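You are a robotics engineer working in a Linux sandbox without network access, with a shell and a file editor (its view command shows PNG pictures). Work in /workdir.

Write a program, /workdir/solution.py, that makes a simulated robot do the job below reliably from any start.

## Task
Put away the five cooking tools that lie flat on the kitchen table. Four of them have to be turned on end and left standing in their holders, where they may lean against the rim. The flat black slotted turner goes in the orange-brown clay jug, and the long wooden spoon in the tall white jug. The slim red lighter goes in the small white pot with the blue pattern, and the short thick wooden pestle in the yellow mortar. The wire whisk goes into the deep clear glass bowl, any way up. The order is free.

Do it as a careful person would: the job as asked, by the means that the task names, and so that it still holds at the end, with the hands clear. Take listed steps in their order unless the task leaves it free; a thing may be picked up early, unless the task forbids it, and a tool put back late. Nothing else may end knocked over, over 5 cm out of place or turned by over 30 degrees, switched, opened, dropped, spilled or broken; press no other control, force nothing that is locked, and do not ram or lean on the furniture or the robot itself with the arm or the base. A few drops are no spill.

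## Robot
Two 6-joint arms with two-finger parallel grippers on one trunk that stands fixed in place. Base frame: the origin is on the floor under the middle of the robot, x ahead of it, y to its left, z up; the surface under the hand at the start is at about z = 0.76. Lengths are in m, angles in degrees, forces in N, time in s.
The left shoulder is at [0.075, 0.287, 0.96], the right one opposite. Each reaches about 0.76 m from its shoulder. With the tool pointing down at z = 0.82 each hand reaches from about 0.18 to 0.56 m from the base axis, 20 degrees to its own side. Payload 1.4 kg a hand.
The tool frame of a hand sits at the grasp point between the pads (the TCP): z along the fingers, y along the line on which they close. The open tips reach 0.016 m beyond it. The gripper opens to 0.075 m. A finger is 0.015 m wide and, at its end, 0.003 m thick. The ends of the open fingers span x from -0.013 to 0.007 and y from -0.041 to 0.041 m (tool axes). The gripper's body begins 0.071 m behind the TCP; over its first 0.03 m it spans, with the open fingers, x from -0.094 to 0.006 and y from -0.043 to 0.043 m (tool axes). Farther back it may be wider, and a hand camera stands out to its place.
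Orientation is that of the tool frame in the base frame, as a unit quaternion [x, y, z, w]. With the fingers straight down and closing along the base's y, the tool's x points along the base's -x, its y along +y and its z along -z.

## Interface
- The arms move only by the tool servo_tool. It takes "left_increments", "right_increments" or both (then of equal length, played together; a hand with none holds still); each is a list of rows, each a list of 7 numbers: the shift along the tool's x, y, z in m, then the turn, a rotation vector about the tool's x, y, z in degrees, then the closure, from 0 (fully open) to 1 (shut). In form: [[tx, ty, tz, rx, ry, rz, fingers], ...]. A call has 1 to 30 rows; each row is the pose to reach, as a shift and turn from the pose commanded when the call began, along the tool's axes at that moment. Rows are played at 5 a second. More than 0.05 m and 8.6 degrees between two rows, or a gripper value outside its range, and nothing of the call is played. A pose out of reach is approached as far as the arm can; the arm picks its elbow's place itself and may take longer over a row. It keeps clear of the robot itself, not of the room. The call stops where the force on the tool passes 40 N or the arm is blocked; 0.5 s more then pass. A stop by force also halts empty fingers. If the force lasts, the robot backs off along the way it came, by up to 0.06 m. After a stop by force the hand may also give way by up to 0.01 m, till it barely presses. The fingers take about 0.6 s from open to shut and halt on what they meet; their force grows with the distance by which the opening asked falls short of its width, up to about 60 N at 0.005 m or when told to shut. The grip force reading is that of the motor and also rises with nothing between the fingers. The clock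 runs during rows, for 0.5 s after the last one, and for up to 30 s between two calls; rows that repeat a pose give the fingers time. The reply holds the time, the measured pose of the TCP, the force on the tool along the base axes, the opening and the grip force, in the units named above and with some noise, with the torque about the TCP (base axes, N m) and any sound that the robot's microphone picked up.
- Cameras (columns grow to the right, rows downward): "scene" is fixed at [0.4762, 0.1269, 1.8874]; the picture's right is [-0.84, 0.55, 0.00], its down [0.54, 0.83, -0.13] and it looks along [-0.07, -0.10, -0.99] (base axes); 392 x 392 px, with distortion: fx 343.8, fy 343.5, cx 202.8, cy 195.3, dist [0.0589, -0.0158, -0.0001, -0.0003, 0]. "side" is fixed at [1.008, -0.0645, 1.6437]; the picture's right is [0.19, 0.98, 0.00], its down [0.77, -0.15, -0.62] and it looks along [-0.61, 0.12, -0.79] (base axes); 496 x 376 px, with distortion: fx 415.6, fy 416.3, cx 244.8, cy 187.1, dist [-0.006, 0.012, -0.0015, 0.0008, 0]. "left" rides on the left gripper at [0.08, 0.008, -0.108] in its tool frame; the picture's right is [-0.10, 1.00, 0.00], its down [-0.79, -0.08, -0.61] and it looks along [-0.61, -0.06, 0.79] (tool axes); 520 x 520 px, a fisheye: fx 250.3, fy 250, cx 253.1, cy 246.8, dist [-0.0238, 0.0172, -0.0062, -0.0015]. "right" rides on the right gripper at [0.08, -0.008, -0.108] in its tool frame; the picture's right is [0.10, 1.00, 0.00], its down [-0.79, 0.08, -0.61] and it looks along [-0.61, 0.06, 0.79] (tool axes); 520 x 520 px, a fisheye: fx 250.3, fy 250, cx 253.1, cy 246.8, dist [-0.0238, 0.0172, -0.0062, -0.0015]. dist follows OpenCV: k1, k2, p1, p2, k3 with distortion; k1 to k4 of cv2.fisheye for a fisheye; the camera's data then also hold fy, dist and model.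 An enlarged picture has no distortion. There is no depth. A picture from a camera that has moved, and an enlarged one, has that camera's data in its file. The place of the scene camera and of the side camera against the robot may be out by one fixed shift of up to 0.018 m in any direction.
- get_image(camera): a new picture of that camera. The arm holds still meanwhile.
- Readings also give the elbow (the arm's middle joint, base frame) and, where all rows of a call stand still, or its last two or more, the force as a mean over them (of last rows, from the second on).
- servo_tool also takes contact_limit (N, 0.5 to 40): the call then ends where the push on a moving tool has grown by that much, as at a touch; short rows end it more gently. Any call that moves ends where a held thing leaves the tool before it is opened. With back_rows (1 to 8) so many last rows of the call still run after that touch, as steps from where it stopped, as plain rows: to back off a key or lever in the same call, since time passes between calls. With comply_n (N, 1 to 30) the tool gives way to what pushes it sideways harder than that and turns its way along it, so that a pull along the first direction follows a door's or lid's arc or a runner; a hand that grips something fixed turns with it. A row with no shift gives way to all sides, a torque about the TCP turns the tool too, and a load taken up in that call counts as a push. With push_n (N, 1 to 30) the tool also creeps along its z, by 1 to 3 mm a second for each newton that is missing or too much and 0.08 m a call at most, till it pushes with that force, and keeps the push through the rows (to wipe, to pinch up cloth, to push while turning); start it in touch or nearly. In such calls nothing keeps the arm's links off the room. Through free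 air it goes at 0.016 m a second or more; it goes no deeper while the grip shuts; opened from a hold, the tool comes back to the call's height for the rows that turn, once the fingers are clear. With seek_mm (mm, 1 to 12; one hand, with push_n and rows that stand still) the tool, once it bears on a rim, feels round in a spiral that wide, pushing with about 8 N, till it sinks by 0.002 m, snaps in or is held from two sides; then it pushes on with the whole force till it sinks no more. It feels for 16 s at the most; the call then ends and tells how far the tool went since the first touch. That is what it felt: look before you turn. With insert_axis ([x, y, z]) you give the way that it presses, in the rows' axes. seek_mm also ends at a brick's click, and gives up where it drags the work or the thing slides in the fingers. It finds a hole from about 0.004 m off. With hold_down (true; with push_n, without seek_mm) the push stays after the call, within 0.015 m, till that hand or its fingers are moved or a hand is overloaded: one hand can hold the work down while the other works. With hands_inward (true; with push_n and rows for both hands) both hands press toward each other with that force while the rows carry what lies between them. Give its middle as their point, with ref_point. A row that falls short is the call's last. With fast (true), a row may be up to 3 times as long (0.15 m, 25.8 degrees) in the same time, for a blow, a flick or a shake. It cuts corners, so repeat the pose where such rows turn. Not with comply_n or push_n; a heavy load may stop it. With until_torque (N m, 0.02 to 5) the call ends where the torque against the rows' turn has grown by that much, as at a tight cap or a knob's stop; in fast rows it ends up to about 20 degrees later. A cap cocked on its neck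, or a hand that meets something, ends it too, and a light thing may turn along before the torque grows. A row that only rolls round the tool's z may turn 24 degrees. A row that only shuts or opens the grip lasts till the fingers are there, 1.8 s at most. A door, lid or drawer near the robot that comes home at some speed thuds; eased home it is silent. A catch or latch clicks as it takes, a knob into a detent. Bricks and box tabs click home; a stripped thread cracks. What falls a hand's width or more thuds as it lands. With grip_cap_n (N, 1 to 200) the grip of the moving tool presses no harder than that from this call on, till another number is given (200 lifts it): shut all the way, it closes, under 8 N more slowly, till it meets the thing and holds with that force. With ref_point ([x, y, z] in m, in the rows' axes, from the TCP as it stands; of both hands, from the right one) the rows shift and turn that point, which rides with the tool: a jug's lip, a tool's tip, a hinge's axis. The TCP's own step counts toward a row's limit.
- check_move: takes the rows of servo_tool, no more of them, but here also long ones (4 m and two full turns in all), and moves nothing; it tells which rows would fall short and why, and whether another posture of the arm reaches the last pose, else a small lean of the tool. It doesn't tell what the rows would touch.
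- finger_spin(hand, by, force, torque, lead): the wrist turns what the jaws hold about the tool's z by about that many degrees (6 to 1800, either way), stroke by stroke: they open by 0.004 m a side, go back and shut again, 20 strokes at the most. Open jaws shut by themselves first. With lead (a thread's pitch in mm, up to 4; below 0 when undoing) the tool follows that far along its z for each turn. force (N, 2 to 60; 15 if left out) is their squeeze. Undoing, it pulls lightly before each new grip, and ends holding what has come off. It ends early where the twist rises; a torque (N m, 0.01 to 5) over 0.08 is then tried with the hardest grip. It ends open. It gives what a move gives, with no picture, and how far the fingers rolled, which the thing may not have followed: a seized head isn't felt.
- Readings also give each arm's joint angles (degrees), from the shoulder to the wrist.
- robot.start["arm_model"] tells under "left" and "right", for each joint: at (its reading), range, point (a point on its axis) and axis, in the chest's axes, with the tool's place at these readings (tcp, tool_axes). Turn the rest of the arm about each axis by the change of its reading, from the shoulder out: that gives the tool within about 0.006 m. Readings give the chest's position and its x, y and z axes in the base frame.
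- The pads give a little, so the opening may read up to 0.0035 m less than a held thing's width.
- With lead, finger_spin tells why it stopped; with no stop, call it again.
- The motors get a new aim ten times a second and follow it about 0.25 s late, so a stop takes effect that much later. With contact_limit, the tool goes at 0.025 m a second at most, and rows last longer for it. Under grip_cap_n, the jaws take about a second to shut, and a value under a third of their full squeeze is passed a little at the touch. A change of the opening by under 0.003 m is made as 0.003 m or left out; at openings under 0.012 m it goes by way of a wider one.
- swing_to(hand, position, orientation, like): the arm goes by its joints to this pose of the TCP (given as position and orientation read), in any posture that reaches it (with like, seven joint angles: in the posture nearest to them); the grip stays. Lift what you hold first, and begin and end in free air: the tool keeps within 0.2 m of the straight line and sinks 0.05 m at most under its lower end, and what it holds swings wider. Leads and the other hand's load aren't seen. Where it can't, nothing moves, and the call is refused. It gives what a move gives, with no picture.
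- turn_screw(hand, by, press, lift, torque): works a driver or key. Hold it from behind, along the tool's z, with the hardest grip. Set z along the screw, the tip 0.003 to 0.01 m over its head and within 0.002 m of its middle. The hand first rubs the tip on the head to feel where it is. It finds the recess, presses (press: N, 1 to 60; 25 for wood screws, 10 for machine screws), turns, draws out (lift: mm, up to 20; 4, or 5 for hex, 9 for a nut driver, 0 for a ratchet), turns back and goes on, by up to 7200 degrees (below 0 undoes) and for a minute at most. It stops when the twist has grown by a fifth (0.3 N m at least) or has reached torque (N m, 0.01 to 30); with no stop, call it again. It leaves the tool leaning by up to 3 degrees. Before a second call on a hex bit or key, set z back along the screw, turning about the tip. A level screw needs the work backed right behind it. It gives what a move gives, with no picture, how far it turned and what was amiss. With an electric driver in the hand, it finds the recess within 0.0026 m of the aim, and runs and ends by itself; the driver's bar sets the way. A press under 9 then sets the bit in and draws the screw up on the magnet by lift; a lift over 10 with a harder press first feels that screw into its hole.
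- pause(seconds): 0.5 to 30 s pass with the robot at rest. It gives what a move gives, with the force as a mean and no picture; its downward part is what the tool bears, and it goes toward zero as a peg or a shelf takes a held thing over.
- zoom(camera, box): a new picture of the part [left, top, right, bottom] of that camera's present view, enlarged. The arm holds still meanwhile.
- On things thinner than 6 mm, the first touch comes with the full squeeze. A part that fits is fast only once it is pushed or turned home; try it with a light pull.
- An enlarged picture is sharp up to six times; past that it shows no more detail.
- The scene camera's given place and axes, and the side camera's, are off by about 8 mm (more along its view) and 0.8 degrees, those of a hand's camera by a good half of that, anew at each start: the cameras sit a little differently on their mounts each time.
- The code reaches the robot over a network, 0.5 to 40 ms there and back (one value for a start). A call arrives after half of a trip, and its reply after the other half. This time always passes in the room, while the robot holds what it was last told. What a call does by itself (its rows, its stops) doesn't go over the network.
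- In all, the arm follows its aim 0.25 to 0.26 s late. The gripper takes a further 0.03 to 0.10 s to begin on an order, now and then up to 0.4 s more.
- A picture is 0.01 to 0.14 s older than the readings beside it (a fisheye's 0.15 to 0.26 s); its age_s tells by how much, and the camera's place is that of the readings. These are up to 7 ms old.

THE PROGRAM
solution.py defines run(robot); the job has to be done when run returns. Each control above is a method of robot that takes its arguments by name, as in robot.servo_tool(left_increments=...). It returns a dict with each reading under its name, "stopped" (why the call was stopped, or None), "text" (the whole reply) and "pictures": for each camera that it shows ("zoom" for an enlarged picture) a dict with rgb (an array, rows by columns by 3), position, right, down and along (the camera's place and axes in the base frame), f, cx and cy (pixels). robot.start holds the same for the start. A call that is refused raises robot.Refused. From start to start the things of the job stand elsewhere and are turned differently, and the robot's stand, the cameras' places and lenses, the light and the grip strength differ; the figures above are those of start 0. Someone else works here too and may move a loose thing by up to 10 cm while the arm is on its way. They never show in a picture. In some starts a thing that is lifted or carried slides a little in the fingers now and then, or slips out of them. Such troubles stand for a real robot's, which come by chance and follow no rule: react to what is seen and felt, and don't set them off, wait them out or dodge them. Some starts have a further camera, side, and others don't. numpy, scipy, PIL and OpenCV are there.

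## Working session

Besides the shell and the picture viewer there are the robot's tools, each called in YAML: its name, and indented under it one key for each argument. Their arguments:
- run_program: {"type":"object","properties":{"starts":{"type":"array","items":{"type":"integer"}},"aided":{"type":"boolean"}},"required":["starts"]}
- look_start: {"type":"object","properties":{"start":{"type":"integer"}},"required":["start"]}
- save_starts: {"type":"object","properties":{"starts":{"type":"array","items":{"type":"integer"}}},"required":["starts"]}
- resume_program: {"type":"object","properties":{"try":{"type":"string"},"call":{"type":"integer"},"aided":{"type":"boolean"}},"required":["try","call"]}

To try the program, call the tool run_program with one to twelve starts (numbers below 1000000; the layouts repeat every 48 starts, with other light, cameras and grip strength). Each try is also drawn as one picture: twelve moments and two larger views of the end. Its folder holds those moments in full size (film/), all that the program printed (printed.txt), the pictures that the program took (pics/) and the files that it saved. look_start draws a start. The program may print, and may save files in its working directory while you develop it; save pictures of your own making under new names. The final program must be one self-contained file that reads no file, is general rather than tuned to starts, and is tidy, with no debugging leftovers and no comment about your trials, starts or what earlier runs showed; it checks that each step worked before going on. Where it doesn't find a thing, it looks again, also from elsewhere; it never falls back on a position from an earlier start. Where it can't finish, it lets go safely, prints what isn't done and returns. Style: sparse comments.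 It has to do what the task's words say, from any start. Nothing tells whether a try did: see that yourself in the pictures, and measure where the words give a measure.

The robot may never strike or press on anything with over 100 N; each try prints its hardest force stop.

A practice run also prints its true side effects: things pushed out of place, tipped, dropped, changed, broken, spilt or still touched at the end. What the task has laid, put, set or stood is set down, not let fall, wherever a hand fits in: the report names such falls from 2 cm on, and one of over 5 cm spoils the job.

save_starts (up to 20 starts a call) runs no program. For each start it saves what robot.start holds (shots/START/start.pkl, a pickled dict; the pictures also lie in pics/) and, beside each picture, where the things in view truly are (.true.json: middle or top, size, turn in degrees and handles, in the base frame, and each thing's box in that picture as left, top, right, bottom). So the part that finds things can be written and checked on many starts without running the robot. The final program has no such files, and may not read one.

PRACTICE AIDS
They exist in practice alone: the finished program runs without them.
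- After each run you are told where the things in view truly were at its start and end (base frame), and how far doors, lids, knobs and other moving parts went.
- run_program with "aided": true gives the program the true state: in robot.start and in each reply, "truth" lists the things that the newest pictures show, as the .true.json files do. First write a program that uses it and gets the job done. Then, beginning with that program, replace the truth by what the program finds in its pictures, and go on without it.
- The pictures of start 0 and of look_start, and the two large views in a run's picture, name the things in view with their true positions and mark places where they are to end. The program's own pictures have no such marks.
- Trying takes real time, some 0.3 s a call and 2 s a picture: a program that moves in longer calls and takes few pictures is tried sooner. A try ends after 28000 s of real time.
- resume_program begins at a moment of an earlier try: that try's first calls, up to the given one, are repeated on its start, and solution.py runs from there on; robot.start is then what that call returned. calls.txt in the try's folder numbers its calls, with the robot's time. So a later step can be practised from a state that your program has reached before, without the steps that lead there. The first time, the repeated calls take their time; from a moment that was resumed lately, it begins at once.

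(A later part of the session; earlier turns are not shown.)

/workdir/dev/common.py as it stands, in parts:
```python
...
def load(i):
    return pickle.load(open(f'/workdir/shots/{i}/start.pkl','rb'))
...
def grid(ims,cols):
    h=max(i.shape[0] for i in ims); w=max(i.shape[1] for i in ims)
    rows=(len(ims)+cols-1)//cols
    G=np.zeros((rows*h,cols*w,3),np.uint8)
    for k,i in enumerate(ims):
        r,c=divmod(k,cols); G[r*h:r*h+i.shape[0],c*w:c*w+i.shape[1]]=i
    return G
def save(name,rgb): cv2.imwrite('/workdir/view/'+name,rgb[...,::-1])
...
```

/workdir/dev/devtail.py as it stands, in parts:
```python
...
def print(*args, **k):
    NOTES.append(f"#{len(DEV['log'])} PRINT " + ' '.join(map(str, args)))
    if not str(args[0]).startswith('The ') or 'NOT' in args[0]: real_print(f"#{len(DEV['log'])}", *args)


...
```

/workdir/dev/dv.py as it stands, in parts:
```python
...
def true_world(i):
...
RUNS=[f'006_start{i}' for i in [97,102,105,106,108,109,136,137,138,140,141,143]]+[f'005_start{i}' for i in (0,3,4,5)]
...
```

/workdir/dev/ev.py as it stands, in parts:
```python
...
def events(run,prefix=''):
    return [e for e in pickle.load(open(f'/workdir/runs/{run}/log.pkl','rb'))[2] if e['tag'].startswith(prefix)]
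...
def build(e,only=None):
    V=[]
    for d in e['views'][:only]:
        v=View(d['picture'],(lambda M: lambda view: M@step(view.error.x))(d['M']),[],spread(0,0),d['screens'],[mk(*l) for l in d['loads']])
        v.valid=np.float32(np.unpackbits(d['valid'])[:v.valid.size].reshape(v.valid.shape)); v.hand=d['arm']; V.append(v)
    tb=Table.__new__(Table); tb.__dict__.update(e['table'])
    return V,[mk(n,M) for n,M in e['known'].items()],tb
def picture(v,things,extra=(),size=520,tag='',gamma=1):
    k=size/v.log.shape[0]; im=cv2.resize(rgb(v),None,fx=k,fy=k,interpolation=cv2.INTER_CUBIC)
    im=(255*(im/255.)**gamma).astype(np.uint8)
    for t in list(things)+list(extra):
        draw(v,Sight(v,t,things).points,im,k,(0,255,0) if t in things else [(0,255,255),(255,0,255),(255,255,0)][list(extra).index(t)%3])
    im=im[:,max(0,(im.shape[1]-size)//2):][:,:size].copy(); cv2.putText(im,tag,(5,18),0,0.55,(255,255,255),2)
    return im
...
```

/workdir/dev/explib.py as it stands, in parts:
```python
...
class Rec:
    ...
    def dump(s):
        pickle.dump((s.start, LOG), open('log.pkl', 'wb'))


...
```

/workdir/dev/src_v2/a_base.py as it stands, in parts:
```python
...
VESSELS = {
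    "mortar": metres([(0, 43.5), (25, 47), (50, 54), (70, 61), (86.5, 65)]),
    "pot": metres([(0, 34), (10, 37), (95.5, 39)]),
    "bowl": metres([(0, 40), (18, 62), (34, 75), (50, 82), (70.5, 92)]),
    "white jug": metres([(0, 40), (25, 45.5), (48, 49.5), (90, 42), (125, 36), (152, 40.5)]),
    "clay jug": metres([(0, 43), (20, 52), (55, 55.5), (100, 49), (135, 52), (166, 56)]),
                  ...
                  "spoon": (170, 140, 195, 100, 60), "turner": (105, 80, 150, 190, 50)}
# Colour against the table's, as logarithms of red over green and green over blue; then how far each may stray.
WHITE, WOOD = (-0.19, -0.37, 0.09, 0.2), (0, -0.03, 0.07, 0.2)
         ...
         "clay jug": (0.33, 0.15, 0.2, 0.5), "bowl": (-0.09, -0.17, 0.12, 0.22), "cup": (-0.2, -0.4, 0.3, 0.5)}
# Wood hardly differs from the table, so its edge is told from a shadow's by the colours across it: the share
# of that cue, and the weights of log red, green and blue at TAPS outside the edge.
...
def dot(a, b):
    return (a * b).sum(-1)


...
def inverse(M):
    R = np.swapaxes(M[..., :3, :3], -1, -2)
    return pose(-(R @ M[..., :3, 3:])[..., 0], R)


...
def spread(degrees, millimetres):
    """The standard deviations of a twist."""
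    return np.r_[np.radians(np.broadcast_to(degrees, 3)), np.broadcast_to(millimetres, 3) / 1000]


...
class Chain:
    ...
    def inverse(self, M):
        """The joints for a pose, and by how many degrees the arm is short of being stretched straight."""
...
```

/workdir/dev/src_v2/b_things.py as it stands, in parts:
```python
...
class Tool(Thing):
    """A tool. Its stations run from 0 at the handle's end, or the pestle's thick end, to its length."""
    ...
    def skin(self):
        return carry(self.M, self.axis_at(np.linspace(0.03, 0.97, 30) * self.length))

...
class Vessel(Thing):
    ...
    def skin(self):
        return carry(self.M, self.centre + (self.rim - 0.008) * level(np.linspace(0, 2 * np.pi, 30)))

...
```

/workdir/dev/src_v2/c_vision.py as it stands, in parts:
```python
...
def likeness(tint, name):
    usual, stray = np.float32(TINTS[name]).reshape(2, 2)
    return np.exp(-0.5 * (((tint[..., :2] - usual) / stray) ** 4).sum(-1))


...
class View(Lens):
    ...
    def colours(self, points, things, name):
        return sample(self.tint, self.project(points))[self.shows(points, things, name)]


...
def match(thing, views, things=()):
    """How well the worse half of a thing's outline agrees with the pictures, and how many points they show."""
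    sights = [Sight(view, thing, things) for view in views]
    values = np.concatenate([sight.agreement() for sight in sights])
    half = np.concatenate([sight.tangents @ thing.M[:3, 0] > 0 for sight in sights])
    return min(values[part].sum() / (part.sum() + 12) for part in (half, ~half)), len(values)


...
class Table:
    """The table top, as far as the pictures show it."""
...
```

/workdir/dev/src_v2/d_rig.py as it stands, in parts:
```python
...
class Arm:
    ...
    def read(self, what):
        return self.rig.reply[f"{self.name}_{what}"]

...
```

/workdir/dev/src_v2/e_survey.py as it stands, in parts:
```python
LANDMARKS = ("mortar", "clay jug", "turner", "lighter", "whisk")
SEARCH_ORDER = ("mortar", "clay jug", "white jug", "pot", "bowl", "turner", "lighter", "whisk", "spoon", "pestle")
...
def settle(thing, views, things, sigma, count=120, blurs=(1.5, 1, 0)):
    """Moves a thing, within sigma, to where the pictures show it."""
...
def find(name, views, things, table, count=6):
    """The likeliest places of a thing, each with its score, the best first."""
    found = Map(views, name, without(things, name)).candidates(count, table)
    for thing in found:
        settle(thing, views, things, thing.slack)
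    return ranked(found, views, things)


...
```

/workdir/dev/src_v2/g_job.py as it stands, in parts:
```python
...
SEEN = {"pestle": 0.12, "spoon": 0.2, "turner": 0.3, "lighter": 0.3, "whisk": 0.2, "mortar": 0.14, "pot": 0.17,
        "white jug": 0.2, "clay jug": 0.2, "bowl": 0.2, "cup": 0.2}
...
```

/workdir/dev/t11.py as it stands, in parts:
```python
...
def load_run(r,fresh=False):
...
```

```bash
cd /workdir/dev; python3 - <<'E'
import re
p='src/a_base.py'; s=open(p).read()
a=s.index("# Colour against the table's"); b=s.index("# Wood hardly differs")
s=s[:a]+'''# Colour against the table's, as logarithms of red over green, green over blue, and green; then how far each may stray.
WHITE = (-0.2, -0.4, 0.25, 0.1, 0.22, 0.8)
TINTS = {"pestle": (0.01, 0.02, -0.05, 0.09, 0.28, 0.6), "spoon": (0.01, -0.03, 0, 0.08, 0.24, 0.6),
         "turner": (-0.14, -0.32, -0.6, 0.14, 0.28, 0.5), "whisk": (-0.08, -0.16, 0.1, 0.18, 0.42, 0.5),
         "lighter": (0.8, -0.48, -0.7, 0.5, 0.25, 1), "mortar": (-0.04, 0.85, 0.3, 0.12, 0.65, 1),
         "clay jug": (0.3, 0.08, -0.6, 0.2, 0.5, 1), "bowl": (-0.09, -0.19, 0.1, 0.12, 0.25, 0.6),
         "pot": WHITE, "white jug": WHITE, "cup": (-0.2, -0.4, 0, 0.3, 0.5, 3)}
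'''+s[b:]
open(p,'w').write(s)
p='src/c_vision.py'; s=open(p).read()
s=s.replace('''reshape(2, 2)
    return np.exp(-0.5 * (((tint[..., :2] - usual) / stray) ** 4).sum(-1))''','''reshape(2, 3)
    return np.exp(-0.5 * np.square(np.square((tint - usual) / stray)).sum(-1))''')
open(p,'w').write(s)
E
cat > t32.py <<'E'
# stage 1 and stage 2 searches on recorded surveys, with truth
from t11 import *
import gc,ev
def err(t,W):
    w=W[t.name]; d=np.linalg.norm((t.middle-w.middle)[:2])
    return d<0.03 and (t.name in VESSELS or dot(t.M[:3,0],w.M[:3,0])>0.95)
def stage(V,tb,W,names):
    K=[];o=''
    for n in names:
        F=find(n,V,K,tb); good=[s for s,t in F if err(t,W)]; bad=[s for s,t in F if not err(t,W) and np.linalg.norm((t.middle-W[n].middle)[:2])>0.08]
        near=[s for s,t in F if not err(t,W) and np.linalg.norm((t.middle-W[n].middle)[:2])<=0.08]
        o+=f" {n[:3]} {max(good,default=0)/SEEN[n]:.1f}/{max(near,default=0)/SEEN[n]:.1f}/{max(bad,default=0)/SEEN[n]:.1f}{'' if F and err(F[0][1],W) else '!!'}"
        if F: K.append(F[0][1])
    return o
ALL=RUNS[:12]+['009_start192','009_start198','009_start201','009_start204']
for r in ALL[int(sys.argv[1])::2]:
    rig=F=H=V=None; gc.collect(); i=int(r.split('start')[1]); W=true_world(i)
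    if r<'009':
        rig,F,H,things,U,store=load_run(r); V=F+H; A=[v for v in F if v.cam=='scene']
    else:
        V,T,tb=ev.build(ev.events(r,'survey')[0]); A=V[:6]
    keep=[v.M for v in A]
    for v in A: v.M=v.given
    print(r,'1:',stage(A,Table(A),W,LANDMARKS),flush=True)
    for v,M in zip(A,keep): v.M=M
    if len(sys.argv)>2: print(r,'2:',stage(V,Table(V),W,SEARCH_ORDER),flush=True)
E
export OMP_NUM_THREADS=1; (python3 t32.py 0 x > /tmp/a0 2>&1 &) ; timeout 570 python3 t32.py 1 x > /tmp/a1 2>&1; sleep 5; cat /tmp/a0 /tmp/a1
```

```text
006_start97 1:  mor 0.9/0.0/0.8 cla 1.6/0.5/0.6 tur 2.4/0.7/0.7 lig 2.1/1.4/0.0 whi 1.6/1.1/1.2
006_start97 2:  mor 3.0/0.3/0.3 cla 2.5/0.0/0.3 whi 2.3/0.0/0.3 pot 3.0/0.0/1.0 bow 2.3/0.0/0.2 tur 2.2/0.8/0.5 lig 2.2/1.7/0.0 whi 2.0/1.0/0.0 spo 2.4/1.7/1.7 pes 3.2/2.2/0.2
006_start105 1:  mor 1.3/1.0/0.6 cla 1.7/0.5/0.3 tur 2.3/0.6/0.7 lig 1.9/1.7/0.0 whi 2.1/1.2/1.4
006_start105 2:  mor 3.0/0.0/0.3 cla 2.3/0.0/0.2 whi 2.5/0.0/0.1 pot 3.1/0.0/0.9 bow 2.3/0.0/0.4 tur 2.3/0.5/0.6 lig 2.1/1.7/0.4 whi 2.2/1.2/0.0 spo 2.0/1.7/1.7 pes 3.1/2.1/0.2
006_start108 1:  mor 2.6/0.6/1.0 cla 1.7/1.1/0.3 tur 2.2/0.6/0.6 lig 2.0/1.7/0.0 whi 2.4/1.7/0.0
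006_start108 2:  mor 3.0/0.0/0.5 cla 2.3/0.0/0.3 whi 2.2/0.2/0.1 pot 2.8/0.0/1.1 bow 2.3/0.0/0.5 tur 2.3/0.7/0.7 lig 2.3/1.8/0.0 whi 2.0/1.4/0.0 spo 2.3/1.7/1.4 pes 2.6/2.0/0.0
006_start136 1:  mor 2.4/0.0/0.9 cla 1.7/1.1/0.4 tur 1.9/0.7/0.6 lig 2.0/1.6/0.0 whi 2.5/1.7/0.0
006_start136 2:  mor 2.8/0.0/0.3 cla 2.6/0.0/0.3 whi 2.3/0.0/0.2 pot 3.1/0.0/0.9 bow 2.4/0.3/0.3 tur 2.3/0.8/0.7 lig 2.1/1.8/0.0 whi 2.1/1.2/0.0 spo 2.5/1.7/1.7 pes 2.8/1.9/0.0
006_start138 1:  mor 1.7/1.9/0.8!! cla 1.4/0.9/0.4 tur 2.0/0.0/0.7 lig 1.9/1.5/0.0 whi 2.2/1.3/1.5
Traceback (most recent call last):
  File "/workdir/dev/t32.py", line 26, in <module>
    if len(sys.argv)>2: print(r,'2:',stage(V,Table(V),W,SEARCH_ORDER),flush=True)
                                     ~~~~~^^^^^^^^^^^^^^^^^^^^^^^^^^^
  File "/workdir/dev/t32.py", line 10, in stage
    F=find(n,V,K,tb); good=[s for s,t in F if err(t,W)]; bad=[s for s,t in F if not err(t,W) and np.linalg.norm((t.middle-W[n].middle)[:2])>0.08]
                                              ~~~^^^^^
  File "/workdir/dev/t32.py", line 5, in err
    w=W[t.name]; d=np.linalg.norm((t.middle-w.middle)[:2])
      ~^^^^^^^^
KeyError: 'white jug'
006_start102 1:  mor 2.1/0.0/0.9 cla 2.1/0.0/0.6 tur 1.7/0.9/0.7 lig 1.6/1.8/0.0!! whi 1.9/1.4/1.2
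006_start102 2:  mor 3.1/0.0/0.4 cla 2.4/0.0/0.2 whi 2.3/0.0/0.2 pot 2.9/0.0/1.1 bow 2.4/0.0/0.1 tur 2.2/0.7/0.5 lig 2.1/1.6/0.0 whi 2.1/1.0/0.9 spo 2.2/1.4/1.4 pes 3.3/1.6/1.3
006_start106 1:  mor 2.1/0.0/0.9 cla 2.7/1.2/0.6 tur 2.3/0.5/0.5 lig 2.2/1.5/0.0 whi 1.8/1.1/1.4
006_start106 2:  mor 2.7/0.0/0.3 cla 2.5/0.0/0.2 whi 2.4/0.0/0.4 pot 3.2/0.0/0.9 bow 2.2/0.0/0.5 tur 2.3/0.8/0.0 lig 2.2/1.7/0.4 whi 2.0/1.1/1.1 spo 2.1/1.1/1.5 pes 2.9/2.0/1.2
006_start109 1:  mor 2.5/1.7/1.0 cla 1.5/1.0/0.8 tur 1.7/0.9/0.5 lig 1.6/1.4/0.0 whi 2.5/1.3/1.6
006_start109 2:  mor 2.7/0.3/0.3 cla 2.5/0.0/0.1 whi 2.4/0.0/0.2 pot 2.8/0.0/0.9 bow 2.3/0.0/0.3 tur 2.3/0.6/0.4 lig 2.2/1.7/0.4 whi 2.0/1.0/0.0 spo 2.4/1.8/1.8 pes 3.1/1.9/1.0
006_start137 1:  mor 0.7/1.6/0.9!! cla 1.8/1.2/1.0 tur 1.7/0.8/0.7 lig 1.7/1.4/0.0 whi 2.0/1.5/2.0
006_start137 2:  mor 2.8/0.3/0.4 cla 2.3/0.4/0.2 whi 2.4/0.0/0.1 pot 2.9/0.0/0.9 bow 2.3/0.3/0.2 tur 2.0/0.7/0.7 lig 2.2/1.6/0.0 whi 2.0/1.2/1.4 spo 2.6/1.6/1.8 pes 2.5/1.9/1.6
006_start140 1:  mor 0.9/0.9/0.6 cla 1.4/0.0/0.7 tur 1.7/1.0/0.8 lig 2.0/1.8/0.0 whi 1.8/1.2/1.3
006_start140 2:  mor 3.3/0.0/0.3 cla 2.5/0.0/0.1 whi 2.4/0.0/0.2 pot 3.1/0.0/1.0 bow 2.2/0.0/0.4 tur 2.1/0.8/0.7 lig 2.1/1.5/0.4 whi 2.0/1.1/1.2 spo 2.1/1.8/1.8 pes 3.0/0.0/2.1
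006_start143 1:  mor 0.4/0.6/0.7!! cla 2.3/0.6/0.8 tur 1.6/1.0/0.7 lig 1.7/1.7/0.0 whi 2.1/1.5/1.3
006_start143 2:  mor 3.1/0.0/0.3 cla 2.4/0.0/0.2 whi 2.3/0.0/0.2 pot 2.7/0.0/1.0 bow 2.3/0.0/0.4 tur 2.3/0.8/0.5 lig 2.2/1.7/0.4 whi 1.8/1.2/0.0 spo 2.3/1.6/1.6 pes 3.0/1.9/1.4
009_start198 1:  mor 1.4/0.0/1.0 cla 2.2/1.2/0.5 tur 2.3/0.8/0.6 lig 2.2/1.4/0.0 whi 2.2/1.0/1.4
009_start198 2:  mor 3.1/0.0/0.3 cla 2.7/0.2/0.2 whi 2.5/0.0/0.2 pot 3.0/0.0/1.1 bow 2.4/0.0/0.4 tur 2.3/0.8/0.5 lig 2.1/1.6/0.4 whi 2.0/1.1/1.1 spo 2.3/1.6/1.5 pes 3.1/1.8/1.2
009_start204 1:  mor 0.8/1.5/0.9!! cla 1.4/0.0/0.8 tur 2.2/0.9/0.6 lig 2.0/1.6/0.0 whi 2.1/1.7/1.2
009_start204 2:  mor 2.9/0.0/0.4 cla 2.5/0.0/0.2 whi 2.2/0.0/0.1 pot 3.1/0.0/0.9 bow 2.3/0.0/0.9 tur 2.4/0.7/0.6 lig 2.3/1.9/0.0 whi 2.0/1.5/1.1 spo 2.4/1.7/1.6 pes 2.3/1.9/0.4
```

```bash
cd /workdir/dev; sed -i 's/    w=W\[t.name\]; d=/    w=W.setdefault(t.name,t); d=/; s/for r in ALL\[int(sys.argv\[1\])::2\]:/for r in (ALL[int(sys.argv[1])::2] if len(sys.argv[1])==1 else sys.argv[1].split(",")):/' t32.py
cat > t33.py <<'E'
from t11 import *
ims=[]
import ev
for r in ['006_start97','006_start143','006_start140']:
    rig,F,H,things,U,store=load_run(r); A=[v for v in F if v.cam=='scene']; m=[t for t in things if t.name=='mortar'][0]
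    for v in A:
        c=v.colours(m.skin(),things,'mortar')
        if len(c)>20: print(r,np.median(c,0),likeness(c,'mortar').mean(),match(m,[v],things)); im=ev.picture(v,[],[m])
    ims.append(im)
save('c.png',grid(ims,3))
E
export OMP_NUM_THREADS=1; (python3 t32.py 006_start141,009_start192,009_start201 x > /tmp/a0 2>&1 &) ; python3 t33.py; sleep 150; cat /tmp/a0
```

```text
006_start97 [-0.05  0.9   0.11] 0.93766373 (np.float64(0.3554424670443641), 100)
006_start143 [-0.03  1.12  0.11] 0.97197336 (np.float64(0.2765725335591105), 64)
006_start140 [-0.02  1.26  0.05] 0.9072945 (np.float64(0.31173642392546563), 57)
006_start140 [-0.04  1.13  0.13] 0.9695233 (np.float64(0.34870233016715174), 55)
006_start141 1:  mor 2.3/0.0/0.9 cla 1.2/0.4/0.7 tur 1.9/0.7/0.8 lig 1.8/1.7/0.0 whi 2.2/1.9/1.5
006_start141 2:  mor 2.7/0.0/0.4 cla 2.4/0.3/0.2 whi 2.4/0.0/0.2 pot 3.0/0.0/0.9 bow 2.5/0.0/0.2 tur 2.3/0.5/0.5 lig 2.2/1.7/0.4 whi 2.2/1.3/1.3 spo 2.5/1.8/1.4 pes 2.9/2.0/1.5
009_start192 1:  mor 2.4/0.0/0.8 cla 2.1/0.0/0.8 tur 1.8/0.7/1.0 lig 1.8/1.7/0.0 whi 2.3/1.9/1.2
009_start192 2:  mor 2.9/0.0/0.3 cla 2.4/0.0/0.2 whi 2.1/0.0/0.1 pot 2.9/0.0/0.7 bow 2.3/0.0/0.2 tur 2.1/0.8/0.1 lig 2.1/1.8/0.4 whi 2.0/1.0/1.0 spo 2.0/0.0/1.5 pes 2.2/1.9/1.4
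009_start201 1:  mor 0.3/1.5/0.7!! cla 1.5/0.4/0.8 tur 1.6/1.0/0.7 lig 1.7/1.6/0.0 whi 2.2/1.5/1.5
```

View /workdir/view/c.png

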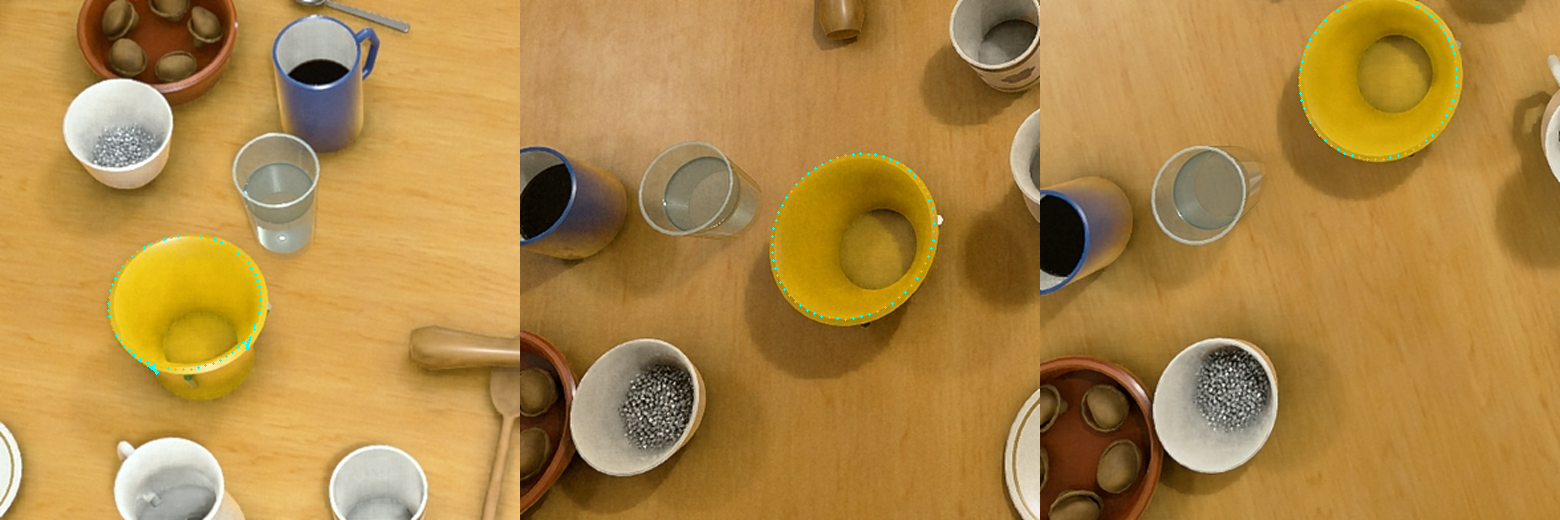

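```bash
cd /workdir/dev; cat /tmp/a0 | tail -1; for r in 198 201 204; do python3 -c "
import pickle; s=pickle.load(open('/workdir/runs/009_start$r/log.pkl','rb'))[0]; print($r, list(s['pictures']))"; grep "review\|standing" /workdir/runs/009_start$r/notes.txt | cut -c1-170 | head -24; done; cat t22.py | head -40; tail -12 t24.py
```

```text
009_start201 2:  mor 2.9/0.0/0.4 cla 2.3/0.0/0.2 whi 2.5/0.0/0.2 pot 3.1/0.0/0.9 bow 2.2/0.4/0.3 tur 2.1/0.6/0.6 lig 2.1/1.8/0.4 whi 1.9/1.0/1.0 spo 1.8/1.5/0.0 pes 2.8/2.0/0.8
198 ['scene', 'right', 'left', 'side']
#58 c80 review morta=0.511 clay =0.500 turne=0.613 light=0.631 whisk=0.443 white=0.445 pot=0.541 bowl=0.420 spoon=0.531 pestl=0.349
#100 c88 review morta=0.516 clay =0.503 turne=0.613 light=0.632 whisk=0.444 white=0.446 pot=0.543 bowl=0.419 spoon=0.310 pestl=0.347
#162 c100 standing 0.090 [pestle mid [ 0.536 -0.292  0.867] x [-0.247  0.091  0.965] err [-24  57  10] true yaw 131.0 tilt 30]
#171 c101 review morta=0.414 clay =0.500 turne=0.611 light=0.633 whisk=0.444 white=0.446 pot=0.543 bowl=0.413 spoon=0.570 pestl=0.178
#208 c112 review morta=0.483 clay =0.506 turne=0.614 light=0.619 whisk=0.398 white=0.447 pot=0.543 bowl=0.419 spoon=0.572 pestl=0.304
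#290 c135 standing 0.365 [whisk mid [0.71  0.247 0.84 ] x [ 0.605 -0.67   0.43 ] err [-6 -1 -6] true yaw -45.0 tilt 25]
#299 c136 review morta=0.478 clay =0.509 turne=0.611 light=0.633 white=0.446 pot=0.543 bowl=0.413 spoon=0.573 pestl=0.302 whisk=0.335
#343 c146 review morta=0.486 clay =0.512 turne=0.613 white=0.447 pot=0.544 bowl=0.410 spoon=0.571 pestl=0.282 whisk=0.334 light=0.309
#386 c155 standing 0.377 [lighter mid [ 0.428 -0.083  0.833] x [0.227 0.204 0.952] err [-9  5  3] true yaw 137.0 tilt 16]
#395 c156 review morta=0.480 clay =0.515 turne=0.612 white=0.448 pot=0.472 bowl=0.414 spoon=0.571 pestl=0.305 whisk=0.335 light=0.380
#436 c162 standing 0.292 [spoon mid [ 0.629 -0.107  0.901] x [0.314 0.016 0.949] err [ 3  5 -2] true yaw 4.0 tilt 67]
#445 c163 review morta=0.478 clay =0.513 turne=0.613 white=0.477 pot=0.473 bowl=0.410 pestl=0.306 whisk=0.335 light=0.405 spoon=0.218
#488 c169 standing 0.212 [turner mid [0.634 0.011 0.917] x [ 0.268 -0.36   0.894] err [-7  4  9] true yaw -49.0 tilt 59]
#497 c170 review morta=0.471 clay =0.506 white=0.480 pot=0.475 bowl=0.411 pestl=0.302 whisk=0.331 light=0.405 spoon=0.199 turne=0.250
201 ['scene', 'right', 'left', 'side']
#58 c84 review morta=0.377 clay =0.501 turne=0.265 light=0.492 whisk=0.227 white=0.428 pot=0.554 bowl=0.138 spoon=0.469 pestl=0.284
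#97 c90 standing 0.175 [pestle mid [ 0.721 -0.297  0.856] x [ 0.176 -0.478  0.861] err [ 7 -2 -2] true yaw 79.0 tilt 28]
#106 c90 review morta=0.396 clay =0.499 turne=0.267 light=0.492 whisk=0.230 white=0.429 pot=0.553 bowl=0.141 spoon=0.515 pestl=0.194
#130 c95 review morta=0.392 clay =0.498 turne=0.270 light=0.494 whisk=0.178 white=0.428 pot=0.551 bowl=0.131 spoon=0.513 pestl=0.186
#176 c106 review morta=0.381 clay =0.495 turne=0.268 light=0.493 whisk=0.264 white=0.430 pot=0.554 bowl=0.130 spoon=0.520 pestl=0.230
#222 c121 review morta=0.383 clay =0.494 turne=0.270 light=0.494 whisk=0.262 white=0.429 pot=0.552 bowl=0.138 spoon=0.514 pestl=0.211
#304 c147 standing 0.247 [lighter mid [ 0.518 -0.048  0.825] x [-0.339  0.205 -0.918] err [ 3  8 -4] true yaw 81.0 tilt 19]
#313 c148 review morta=0.383 clay =0.494 turne=0.271 whisk=0.276 white=0.421 pot=0.527 bowl=0.133 spoon=0.514 pestl=0.207 light=0.328
#354 c154 standing 0.297 [spoon mid [ 0.733 -0.044  0.9  ] x [0.319 0.113 0.941] err [ 7  4 -4] true yaw 31.0 tilt 66]
#363 c155 review morta=0.401 clay =0.454 turne=0.269 whisk=0.279 white=0.395 pot=0.527 bowl=0.136 pestl=0.207 light=0.330 spoon=0.378
#378 c158 review morta=0.404 clay =0.448 turne=0.253 whisk=0.275 white=0.393 pot=0.527 bowl=0.133 pestl=0.210 light=0.331 spoon=0.382
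#424 c168 review morta=0.411 clay =0.461 turne=0.251 whisk=0.277 white=0.396 pot=0.523 bowl=0.142 pestl=0.225 light=0.329 spoon=0.386
#470 c183 review morta=0.403 clay =0.458 turne=0.252 whisk=0.294 white=0.396 pot=0.524 bowl=0.132 pestl=0.212 light=0.332 spoon=0.380
#535 c208 review morta=0.406 clay =0.460 turne=0.248 whisk=0.281 white=0.392 pot=0.523 bowl=0.138 pestl=0.199 light=0.334 spoon=0.380
#581 c223 review morta=0.406 clay =0.457 turne=0.250 whisk=0.329 white=0.397 pot=0.522 bowl=0.139 pestl=0.243 light=0.333 spoon=0.373
#611 c234 review morta=0.386 clay =0.462 turne=0.251 whisk=0.317 white=0.393 pot=0.522 bowl=0.136 pestl=0.222 light=0.334 spoon=0.383
#659 c246 review morta=0.395 clay =0.464 turne=0.250 whisk=0.318 white=0.394 pot=0.519 bowl=0.130 pestl=0.224 light=0.347 spoon=0.382
204 ['scene', 'right', 'left', 'side']
#58 c84 review morta=0.398 clay =0.516 turne=0.599 light=0.510 whisk=0.409 white=0.483 pot=0.540 bowl=0.317 spoon=0.430 pestl=0.205
#97 c92 standing 0.150 [pestle mid [ 0.625 -0.222  0.853] x [-0.29   0.577  0.764] err [0 0 2] true yaw -177.0 tilt 40]
#106 c93 review morta=0.427 clay =0.509 turne=0.601 light=0.507 whisk=0.410 white=0.485 pot=0.541 bowl=0.321 spoon=0.251 pestl=0.268
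#171 c106 standing 0.405 [whisk mid [0.712 0.346 0.842] x [0.054 0.924 0.378] err [ 3  1 -5] true yaw 91.0 tilt 31]
#180 c107 review morta=0.431 clay =0.544 turne=0.603 light=0.507 white=0.482 pot=0.542 bowl=0.301 spoon=0.510 pestl=0.261 whisk=0.356
#223 c116 standing 0.205 [lighter mid [ 0.616 -0.112  0.828] x [ 0.019 -0.108 -0.994] err [31  1  5] true yaw -99.0 tilt 148]
#232 c116 review morta=0.424 clay =0.551 turne=0.601 white=0.482 pot=0.470 bowl=0.302 spoon=0.509 pestl=0.267 whisk=0.352 light=0.392
#281 c127 review morta=0.394 clay =0.555 turne=0.604 white=0.491 pot=0.471 bowl=0.305 pestl=0.223 whisk=0.358 light=0.401 spoon=0.463
#350 c143 review morta=0.411 clay =0.553 turne=0.604 white=0.486 pot=0.477 bowl=0.299 pestl=0.225 whisk=0.353 light=0.387 spoon=0.445
#392 c152 review morta=0.403 clay =0.553 turne=0.607 white=0.480 pot=0.478 bowl=0.309 pestl=0.216 whisk=0.359 light=0.409 spoon=0.450
#445 c162 standing 0.092 [turner mid [0.672 0.104 0.919] x [-0.381  0.269  0.885] err [  3 -10  -1] true yaw 149.0 tilt 84]
#455 c162 review morta=0.411 clay =0.527 white=0.486 pot=0.474 bowl=0.310 pestl=0.216 whisk=0.347 light=0.413 spoon=0.452 turne=0.065
#519 c179 review morta=0.413 clay =0.536 white=0.485 pot=0.478 bowl=0.306 pestl=0.221 whisk=0.353 light=0.410 turne=0.284 spoon=0.437
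#561 c188 review morta=0.392 clay =0.543 white=0.483 pot=0.476 bowl=0.308 pestl=0.208 whisk=0.351 light=0.383 turne=0.306 spoon=0.441
#606 c197 review morta=0.405 clay =0.539 white=0.485 pot=0.477 bowl=0.296 pestl=0.214 whisk=0.351 light=0.411 turne=0.303 spoon=0.424
#625 c203 standing 0.125 [spoon mid [ 0.779 -0.069  0.904] x [0.067 0.151 0.986] err [293 197 136] true yaw -90.0 tilt 13]
#634 c204 review morta=0.414 clay =0.542 white=0.476 pot=0.469 bowl=0.309 pestl=0.247 whisk=0.352 light=0.403 turne=0.286 spoon=0.187
from dv import *
import sys
class Fake:
    def __init__(s): s.start=load(0)
rig=Rig(Fake())
rig.reply=dict(rig.reply)
def setq(a,q):
    M=a.chain.forward(np.array(q,float))[0]; rig.reply[a.name+'_position']=M[:3,3]; rig.reply[a.name+'_orientation']=Rot.from_matrix(M[:3,:3]).as_quat()
for a in rig.arms: setq(a,PARK)
def world(i):
    W=true_world(i)
    if 'white jug' not in W: W['white jug']=Vessel('white jug',pose((W['clay jug'].M[:3,3]+W['mortar'].M[:3,3])/2+[0,0.02,0]))
    W['cup']=Vessel('cup',pose(W['mortar'].M[:3,3]+([-0.06,-0.14,0] if i!=41 else [-.04,-.17,0])))
    return W
if __name__=='__main__':
  for i in range(int(sys.argv[1]),48,2):
    W=world(i); o=f'{i:2d}'; t0=time.time()
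    for n in ['pestle','spoon','turner','whisk','lighter']:
        res=[]
        for a in rig.arms:
            P=Planner(a,list(W.values())); tool=W[n]; holder=W[HOLDERS[n][0]]
            for si,stand in enumerate(STANDS[n]):
                G,gc=P.grips(tool,stand[4],0.024); pl=P.placings(tool,holder,stand); best=np.inf; bk=None
                for k in np.argsort(gc)[:40]:
                    if gc[k]>=best: break
                    M,A,c=P.put(tool.moved(inverse(G[k])@tool.M),holder,stand,pl)
                    if c+gc[k]<best: best=c+gc[k]; bk=gc[k]
                res.append((best,gc.min() if len(gc) else np.inf))
        o+=f' {n[:3]} '+' '.join((f'{c:4.1f}' if c<np.inf else '   g' if g==np.inf else '   p') for c,g in res)+' |'
        if n=='pestle': del W[n]
    print(o,round(time.time()-t0),flush=True)
            Ps=[Planner(a,list(W.values()),tb,[]) for a in rig.arms]; holder=W[HOLDERS[n]]
            p=plan_for(W[n],holder,Ps)
            if p.arm is None or p.cost==np.inf: o+=f' {n[:3]} NONE'; break
            P=Ps[p.arm.name=='right']; G=grip_poses(W[n],p.grip)[0][0]
            room=P.clearance(p.arm.inverse(G[None])[0],W[n].width_at(p.grip[0])+SPARE,None,n,True)[0]
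            o+=f' {n[:2]} {p.arm.name[0]}{p.cost:.1f}'+(f'(s{p.grip[0]*1000:.0f},t{np.degrees(p.grip[1]):.0f},r{np.degrees(p.grip[2]):.0f},{room*1000:.0f}mm)' if p.cost>3.5 else '')+('>' if p.stand is None else '' if p.stand.foot==0 else '^')
            load=W[n].moved(inverse(G)@W[n].M)
            if p.stand is None:
                sh,c=good_shifts(W[n],holder,Ps); c=P.rate_on_table(c,sh@G,0.024,n); W[n]=W[n].moved(sh[c.argmin()]@W[n].M); continue
            pl=P.placings(W[n],holder,p.stand)
            W[n]=W[n].moved(pl[0][P.rate_placings(load,pl).argmin()]); break
    print(o,round(time.time()-t0),flush=True)
```

```bash
cd /workdir/dev; for r in 198 201 204; do grep "search" /workdir/runs/009_start$r/notes.txt | tail -n +16 | cut -c1-200; done; sed -n '139,226p' /workdir/runs/009_start204/notes.txt | grep -v vessel | cut -c1-200
```

```text
#122 c95 search spoon (2.648 1.578 1.299 1.286 1.236 1.092) [spoon mid [ 0.312 -0.158  0.768] x [-0.23  -0.973  0.001] err [-7  0  0] true yaw -104.0 tilt 13]
#193 c109 search pestle (0.774 0.727 0.620 0.567 0.547 0.433 2.209) [pestle mid [ 0.551 -0.346  0.856] x [-0.011 -0.544  0.839] err [-9  3 -1] true yaw 131.0 tilt 30]
#248 c127 search whisk (1.790 1.256 1.224 0.947 0.876 0.818) [whisk mid [0.42  0.141 0.781] x [ 0.184 -0.983  0.002] err [-9  4 -6] true yaw -81.0 tilt 0]
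#152 c102 search whisk (1.480 1.398 1.374 1.292 1.287 1.226) [whisk mid [0.432 0.153 0.779] x [-0.127 -0.992  0.   ] err [-98 -97  -8] true yaw -90.0 tilt 0]
#198 c115 search whisk (1.625 1.369 1.153 1.060 1.057 0.854) [whisk mid [0.445 0.22  0.781] x [-0.154 -0.988  0.003] err [-85 -30  -6] true yaw -90.0 tilt 0]
#262 c136 search whisk (1.558 1.350 1.293 1.190 0.657 0.639) [whisk mid [0.437 0.234 0.779] x [-0.184 -0.983 -0.003] err [-93 -16  -8] true yaw -90.0 tilt 0]
#400 c164 search turner (0.425 0.413 0.384 0.334 0.324 0.314) [turner mid [0.53  0.295 0.775] x [-0.04   0.999 -0.006] err [100  47   5] true yaw -102.0 tilt 0]
#446 c175 search turner (0.450 0.439 0.433 0.425 0.279 0.240) [turner mid [0.538 0.32  0.775] x [ 0.016  1.    -0.   ] err [108  72   5] true yaw -105.0 tilt 0]
#446 c178 search whisk (1.542 1.269 1.256 1.215 1.154 1.120) [whisk mid [0.437 0.232 0.779] x [-0.232 -0.973 -0.001] err [-93 -18  -8] true yaw -90.0 tilt 0]
#510 c196 search turner (0.446 0.436 0.412 0.399 0.368 0.354) [turner mid [0.546 0.259 0.776] x [ 0.074 -0.997  0.001] err [116  11   6] true yaw -104.0 tilt 0]
#510 c202 search whisk (1.493 1.387 1.279 1.229 1.153 1.098) [whisk mid [0.431 0.223 0.779] x [-0.258 -0.966  0.001] err [-99 -27  -8] true yaw -90.0 tilt 0]
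#557 c215 search turner (0.443 0.435 0.424 0.343 0.332 0.273) [turner mid [0.531 0.295 0.776] x [-0.034  0.999 -0.006] err [101  46   6] true yaw -109.0 tilt 0]
#557 c219 search whisk (1.652 1.324 1.252 1.243 1.208 1.177) [whisk mid [0.429 0.217 0.78 ] x [-0.32  -0.947 -0.003] err [-101  -33   -7] true yaw -90.0 tilt 0]
#603 c230 search turner (0.447 0.425 0.417 0.415 0.323 0.307) [turner mid [0.539 0.33  0.776] x [0.014 1.    0.002] err [112  80   6] true yaw -110.0 tilt 0]
#603 c234 search whisk (1.658 1.587 1.574 1.352 1.280 1.176) [whisk mid [0.43  0.224 0.78 ] x [-0.314 -0.949  0.001] err [-100  -26   -7] true yaw -90.0 tilt 0]
#651 c245 search turner (0.448 0.419 0.392 0.377 0.359 0.246) [turner mid [0.545 0.262 0.775] x [ 0.069 -0.998 -0.001] err [118  12   5] true yaw -110.0 tilt 0]
#681 c253 search turner (0.430 0.342 0.337 0.336 0.328 0.277) [turner mid [0.53  0.295 0.775] x [-0.039  0.999 -0.006] err [103  45   5] true yaw -110.0 tilt 0]
#128 c100 search spoon (2.952 2.134 1.977 1.921 1.600 1.397) [spoon mid [ 0.457 -0.185  0.769] x [-0.078 -0.997 -0.005] err [ 1 -5  1] true yaw -94.0 tilt 13]
#477 c171 search turner (0.400 0.364 0.331 0.285 0.278 0.252 1.191) [turner mid [0.669 0.104 0.922] x [-0.217  0.123  0.968] err [ 1  3 -1] true yaw 150.0 tilt 104]
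#674 c224 search spoon (2.630 1.667 1.641 1.612 1.440 1.334 0.404) [spoon mid [ 0.487 -0.27   0.768] x [ 0.002 -1.    -0.008] err [ 1 -4  0] true yaw -90.0 tilt 13]
#232 c118 plan spoon 5.896 right [ 0.185  0.175  0.    -1.     0.   ] 0
#233 c118 route [148.4 136.7 153.3 166.6 154.2 146.1 103.2  25.2]
#236 c119 bias right [-0.   0.2  0.4 -3.6 -0.2 -3.4]
#238 c121 track spoon 0.565 (0.501 0.390 0.357) [spoon mid [ 0.457 -0.184  0.769] x [-0.086 -0.996 -0.005] err [ 1 -4  1] true yaw -94.0 tilt 13]
#239 c121 descend 0.055 [ 4.1 -0.3  3.3]
#240 c121 descend 0.020 [-0.982 -0.53  -1.018]
#241 c121 descend 0.008 [-0.932 -0.358  1.048]
#242 c121 descend 0 [-0.6  0.3  3.4]
#243 c121 shut 0.010 0.010
#246 c121 bias right [ 0.2  0.3  0.4 -4.   0.1 -3.1]
#248 c121 gauge (0.414 219) [-5.5 -1.4 -0.1 -3.2  0.7 -2.8] [spoon mid [ 0.45  -0.182  0.808] x [-0.087 -0.996  0.02 ] err [ 1 -2  0] true yaw -95.0 tilt 2]
#248 c121 placing 7.277
#248 c122 route [34.8 44.8 46.8 53.7 59.4 69.9 39.8 35.2]
#252 c122 bias right [0. 0. 0. 0. 0. 0.]
#254 c122 track white jug 0.422 (0.383 0.070) [white jug mid [ 0.751 -0.114  0.912] x [0.838 0.545 0.   ]]
#254 c123 gauge (0.459 264) [ 7.6 -0.1  0.3 -5.8 -0.8  5.6] [spoon mid [ 0.733 -0.117  1.09 ] x [-0.105 -0.095  0.99 ] err [ 2 -3 -6] true yaw -135.0 tilt 92]
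#254 c123 placing inf
#254 PRINT Trying again: the spoon can't be brought into the white jug as it is held
#254 c123 lay 9.645
#254 c124 route [36.  39.5 37.5 72.8 66.8 52.2 43.2 35.2]
#258 c124 bias right [ 0.1 -0.   0.2 -3.2  2.4 -1.8]
#260 c124 gauge (0.371 202) [ 5.6 -1.4  1.2  3.8 -0.2  1. ] [spoon mid [ 0.508 -0.275  0.823] x [ 0.007 -1.     0.026] err [ 3 -1  2] true yaw -91.0 tilt 6]
#261 c124 descend 0.055 [0.8 0.7 3.5]
#262 c124 descend 0.012 [0.145 1.286 2.765]
#263 c124 descend 0 [2.  1.  3.8]
#264 c124 descend -0.006 [2.3 0.4 8.5]
#270 c124 bias right [ 0.1  0.   0.2 -2.5  3.6 -3.4]
#272 c126 track spoon 0.480 (0.507 0.413 0.328) [spoon mid [ 0.5   -0.271  0.768] x [-0.033 -0.999 -0.   ] err [ 0 -4  0] true yaw -92.0 tilt 13]
#272 c127 route [ 26.1  50.3 149.2 186.2 179.7 149.8 140.1 150.8]
#281 c127 review morta=0.394 clay =0.555 turne=0.604 white=0.491 pot=0.471 bowl=0.305 pestl=0.223 whisk=0.358 light=0.401 spoon=0.463
#281 c129 plan spoon 8.215 right [ 0.198 -0.175  0.    -1.     2.   ] 0
#282 c129 route [152.  107.3 144.3 184.7 197.4 167.   42.2  27.7]
#285 c129 bias right [-0.   0.1  0.2 -1.5  4.  -2.5]
#287 c131 track spoon 0.494 (0.494 0.330 0.325) [spoon mid [ 0.501 -0.272  0.768] x [-0.039 -0.999 -0.001] err [ 1 -5  0] true yaw -92.0 tilt 13]
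#288 c131 descend 0.055 [ 0.612 -1.646 -1.135]
#289 c131 descend 0.020 [1.808 0.136 1.512]
#290 c131 descend 0.008 [0.462 0.36  0.244]
#291 c131 descend 0 [-0.031  0.173 -0.067]
#292 c131 shut 0.010 0.010
#295 c132 bias right [ 0.   0.1  0.3 -2.   3.9 -2.9]
#297 c132 gauge (0.403 212) [ 3.1 -0.8  0.5 -1.2 -0.7  1.5] [spoon mid [ 0.494 -0.27   0.815] x [-0.03  -1.     0.008] err [ 2 -3  3] true yaw -92.0 tilt 11]
#297 c132 placing 8.749
#297 c132 route [ 43.9  41.1  53.3  90.9 106.9 114.5  50.6  35.2]
#301 c132 bias right [0. 0. 0. 0. 0. 0.]
#303 c133 track white jug 0.439 (0.394 0.087) [white jug mid [ 0.751 -0.114  0.912] x [0.839 0.544 0.   ]]
#303 c133 gauge (0.479 263) [-3.6  1.3 -0.5 -2.2  1.1  0.1] [spoon mid [ 0.732 -0.123  1.098] x [-0.1   -0.114  0.988] err [ 1 -2 -2] true yaw -128.0 tilt 96]
#303 c133 placing 8.682
#303 c134 route [44.4 42.9 44.4 48.1 52.3 54.1 49.8 35.2]
#306 c134 bias right [0. 0. 0. 0. 0. 0.]
#308 c135 track white jug 0.431 (0.355) [white jug mid [ 0.751 -0.114  0.912] x [0.839 0.545 0.   ]]
#308 c135 gauge (0.527 244) [ 3.2 -0.9 -0.1 -1.4 -0.4  0.1] [spoon mid [ 0.743 -0.103  1.086] x [-0.136  0.099  0.986] err [ 0 -3 -4] true yaw 139.0 tilt 96]
#308 c135 placing 8.582
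#308 c135 route [33.6 45.5 84.6 76.4 68.6 69.5 45.6 35.2]
#311 c136 bias right [0. 0. 0. 0. 0. 0.]
#313 c136 track white jug 0.432 (0.367 0.069) [white jug mid [ 0.751 -0.114  0.912] x [0.84  0.543 0.   ]]
#313 c136 gauge (0.466 278) [-4.2  1.6  0.1  2.   0.2 -1.7] [spoon mid [ 0.741 -0.125  1.077] x [-0.066 -0.091  0.994] err [ 2 -3 -1] true yaw -126.0 tilt 95]
#313 c136 placing 7.112
#313 c137 route [33.1 78.4 80.1 63.8 49.  45.5 47.5 35.2]
#316 c137 bias right [0. 0. 0. 0. 0. 0.]
#318 c138 track white jug 0.436 (0.365 0.071) [white jug mid [ 0.751 -0.114  0.912] x [0.839 0.544 0.   ]]
#318 c138 gauge (0.396 275) [ 4.6 -3.   0.1 -1.3 -0.7 -1.5] [spoon mid [ 0.746 -0.104  1.087] x [-0.159  0.09   0.983] err [ 5 -2 -2] true yaw 140.0 tilt 96]
#318 c138 placing 8.027
#320 c138 descend 0.161 [ 1.655  0.456 -2.954]
#321 c138 descend 0.126 [ 0.268 -0.041 -0.683]
#322 c138 descend 0.025 [ 1.7  0.2 21.2]
#323 PRINT Trying again: something is in the way of the right arm
#323 c138 lay 9.595
#323 c139 route [17.7 55.2 48.  42.4 65.2 76.5 47.9 35.2]
#327 c139 bias right [ 0.   0.   0.3 -3.1  5.3 -1.9]
#329 c139 gauge (0.332 216) [-1.2  1.1  0.4  1.3 -3.1  1.4] [spoon mid [ 0.503 -0.276  0.833] x [-0.002 -1.    -0.023] err [ 1 -2 -1] true yaw -91.0 tilt 9]
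#330 c139 descend 0.055 [3.  2.1 3.8]
#331 c139 descend 0.012 [ 5.1  0.8 12.2]
#332 c139 descend 0 [-0.185 -0.702 -0.014]
#333 c139 descend -0.006 [ 0.5 -0.   5.4]
#339 c140 bias right [ 0.   0.1  0.2 -1.8  4.1 -3.4]
#341 c142 track spoon 0.455 (0.453 0.401 0.381) [spoon mid [ 0.5   -0.274  0.768] x [-0.015 -1.    -0.004] err [ 1 -7  0] true yaw -91.0 tilt 0]
#341 c142 route [ 12.7  79.4 159.9 164.6 130.9 117.7 146.1 150.8]
#350 c143 review morta=0.411 clay =0.553 turne=0.604 white=0.486 pot=0.477 bowl=0.299 pestl=0.225 whisk=0.353 light=0.387 spoon=0.445
```

```bash
cd /workdir/dev; cat > t34.py <<'E'
# gauge and standing accuracy on recorded events
from ev import *
import sys,gc,pickle,os
R=sorted(os.path.basename(p) for p in glob.glob('/workdir/runs/0*_start*') if os.path.basename(p)>='009')
def cache():
    G=[]
    for r in R:
        f=f'/tmp/g_{r}.pkl'
        if not os.path.exists(f): pickle.dump([e for e in events(r) if e['tag'].startswith(('gauge','leave'))],open(f,'wb'))
        for e in pickle.load(open(f,'rb')): yield r,e
def true_axis(t,n):
    return None
def rows(fn,prefix='gauge',names=None):
    out={}
    for r,e in cache():
        n=e['tag'].split(' ',1)[1]
        if not e['tag'].startswith(prefix) or (r=='009_start201' and n in('whisk','turner')) or (names and n not in names) or n not in e['truth']: continue
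        res=fn(r,e,n)
        if res is not None: out.setdefault(n,[]).append(res)
    return {n:np.array(v) for n,v in out.items()}
def held(e):
    a=[a for a in e['arms'] if a['load']][0]; return a,Tool(a['load'][0],a['M']@a['load'][1])
def g0(r,e,n,sig=spread((5, 4, 1), (7, 1, 2)),sel=slice(None)):
    V,T,tb=build(e); V=V[sel]; a,t=held(e); c=np.array(e['truth'][n]['centre']); e0=t.middle-c; ax=t.M[:3,0]
    m=t.centre; t.centre=inverse(a['load'][1])[:3,3]; settle(t,V,T,sig,500); t.centre=m
    e1=t.middle-c
    return np.r_[ax[2]>0.5,1000*dot(e0,ax),1000*np.linalg.norm(np.cross(e0,ax)),1000*dot(e1,ax),1000*np.linalg.norm(np.cross(e1,ax)),np.degrees(np.arccos(min(1,dot(ax,t.M[:3,0])))),match(t,V,T)[0]]
def report(o):
    for n,v in o.items():
        for up in (0,1):
            w=v[v[:,0]==up]
            if len(w): print(f'{n:8s} up={up} n={len(w)} before along {w[:,1].mean():.1f}±{w[:,1].std():.1f} across {w[:,2].mean():.1f} | after along {w[:,3].mean():.1f}±{w[:,3].std():.1f} across {w[:,4].mean():.1f} turn {np.sqrt((w[:,5]**2).mean()):.1f} score {w[:,6].mean():.2f}')
if __name__=='__main__':
    report(rows(g0))
    print('scene only'); report(rows(lambda r,e,n:g0(r,e,n,sel=slice(0,2))))
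E
export OMP_NUM_THREADS=1; time python3 t34.py
```

```text
pestle   up=0 n=8 before along -2.4±7.3 across 4.9 | after along -0.2±4.3 across 4.8 turn 2.5 score 0.37
pestle   up=1 n=9 before along -1.7±5.3 across 7.8 | after along -8.0±8.9 across 5.7 turn 4.9 score 0.26
whisk    up=0 n=9 before along -2.4±4.8 across 6.6 | after along -3.0±4.4 across 6.8 turn 1.8 score 0.41
lighter  up=0 n=10 before along 0.2±2.7 across 3.7 | after along 0.3±2.1 across 3.6 turn 2.7 score 0.48
lighter  up=1 n=6 before along 2.1±2.4 across 5.4 | after along 1.5±2.1 across 5.3 turn 1.2 score 0.34
spoon    up=0 n=15 before along 3.0±2.5 across 3.6 | after along 2.6±1.8 across 3.4 turn 1.3 score 0.40
spoon    up=1 n=11 before along 0.5±3.4 across 6.0 | after along -1.0±3.6 across 4.8 turn 1.5 score 0.41
turner   up=0 n=3 before along 1.0±1.8 across 9.2 | after along -0.6±1.5 across 8.3 turn 1.2 score 0.58
turner   up=1 n=8 before along -2.4±5.4 across 6.7 | after along -4.1±5.3 across 7.0 turn 1.7 score 0.41
scene only
pestle   up=0 n=8 before along -2.4±7.3 across 4.9 | after along 0.8±7.3 across 6.4 turn 4.6 score 0.36
pestle   up=1 n=9 before along -1.7±5.3 across 7.8 | after along -5.0±8.7 across 5.8 turn 3.7 score 0.25
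whisk    up=0 n=9 before along -2.4±4.8 across 6.6 | after along -2.3±4.3 across 7.2 turn 1.9 score 0.44
lighter  up=0 n=10 before along 0.2±2.7 across 3.7 | after along -0.1±2.5 across 4.1 turn 3.9 score 0.47
lighter  up=1 n=6 before along 2.1±2.4 across 5.4 | after along 2.6±2.8 across 4.9 turn 2.5 score 0.26
spoon    up=0 n=15 before along 3.0±2.5 across 3.6 | after along 0.8±3.8 across 6.7 turn 5.1 score 0.36
spoon    up=1 n=11 before along 0.5±3.4 across 6.0 | after along -0.4±10.9 across 6.1 turn 2.7 score 0.35
turner   up=0 n=3 before along 1.0±1.8 across 9.2 | after along -0.9±2.2 across 9.7 turn 2.5 score 0.54
turner   up=1 n=8 before along -2.4±5.4 across 6.7 | after along -2.7±8.2 across 6.1 turn 2.6 score 0.40
real	0m24.798s
user	0m23.750s
sys	0m0.938s
```

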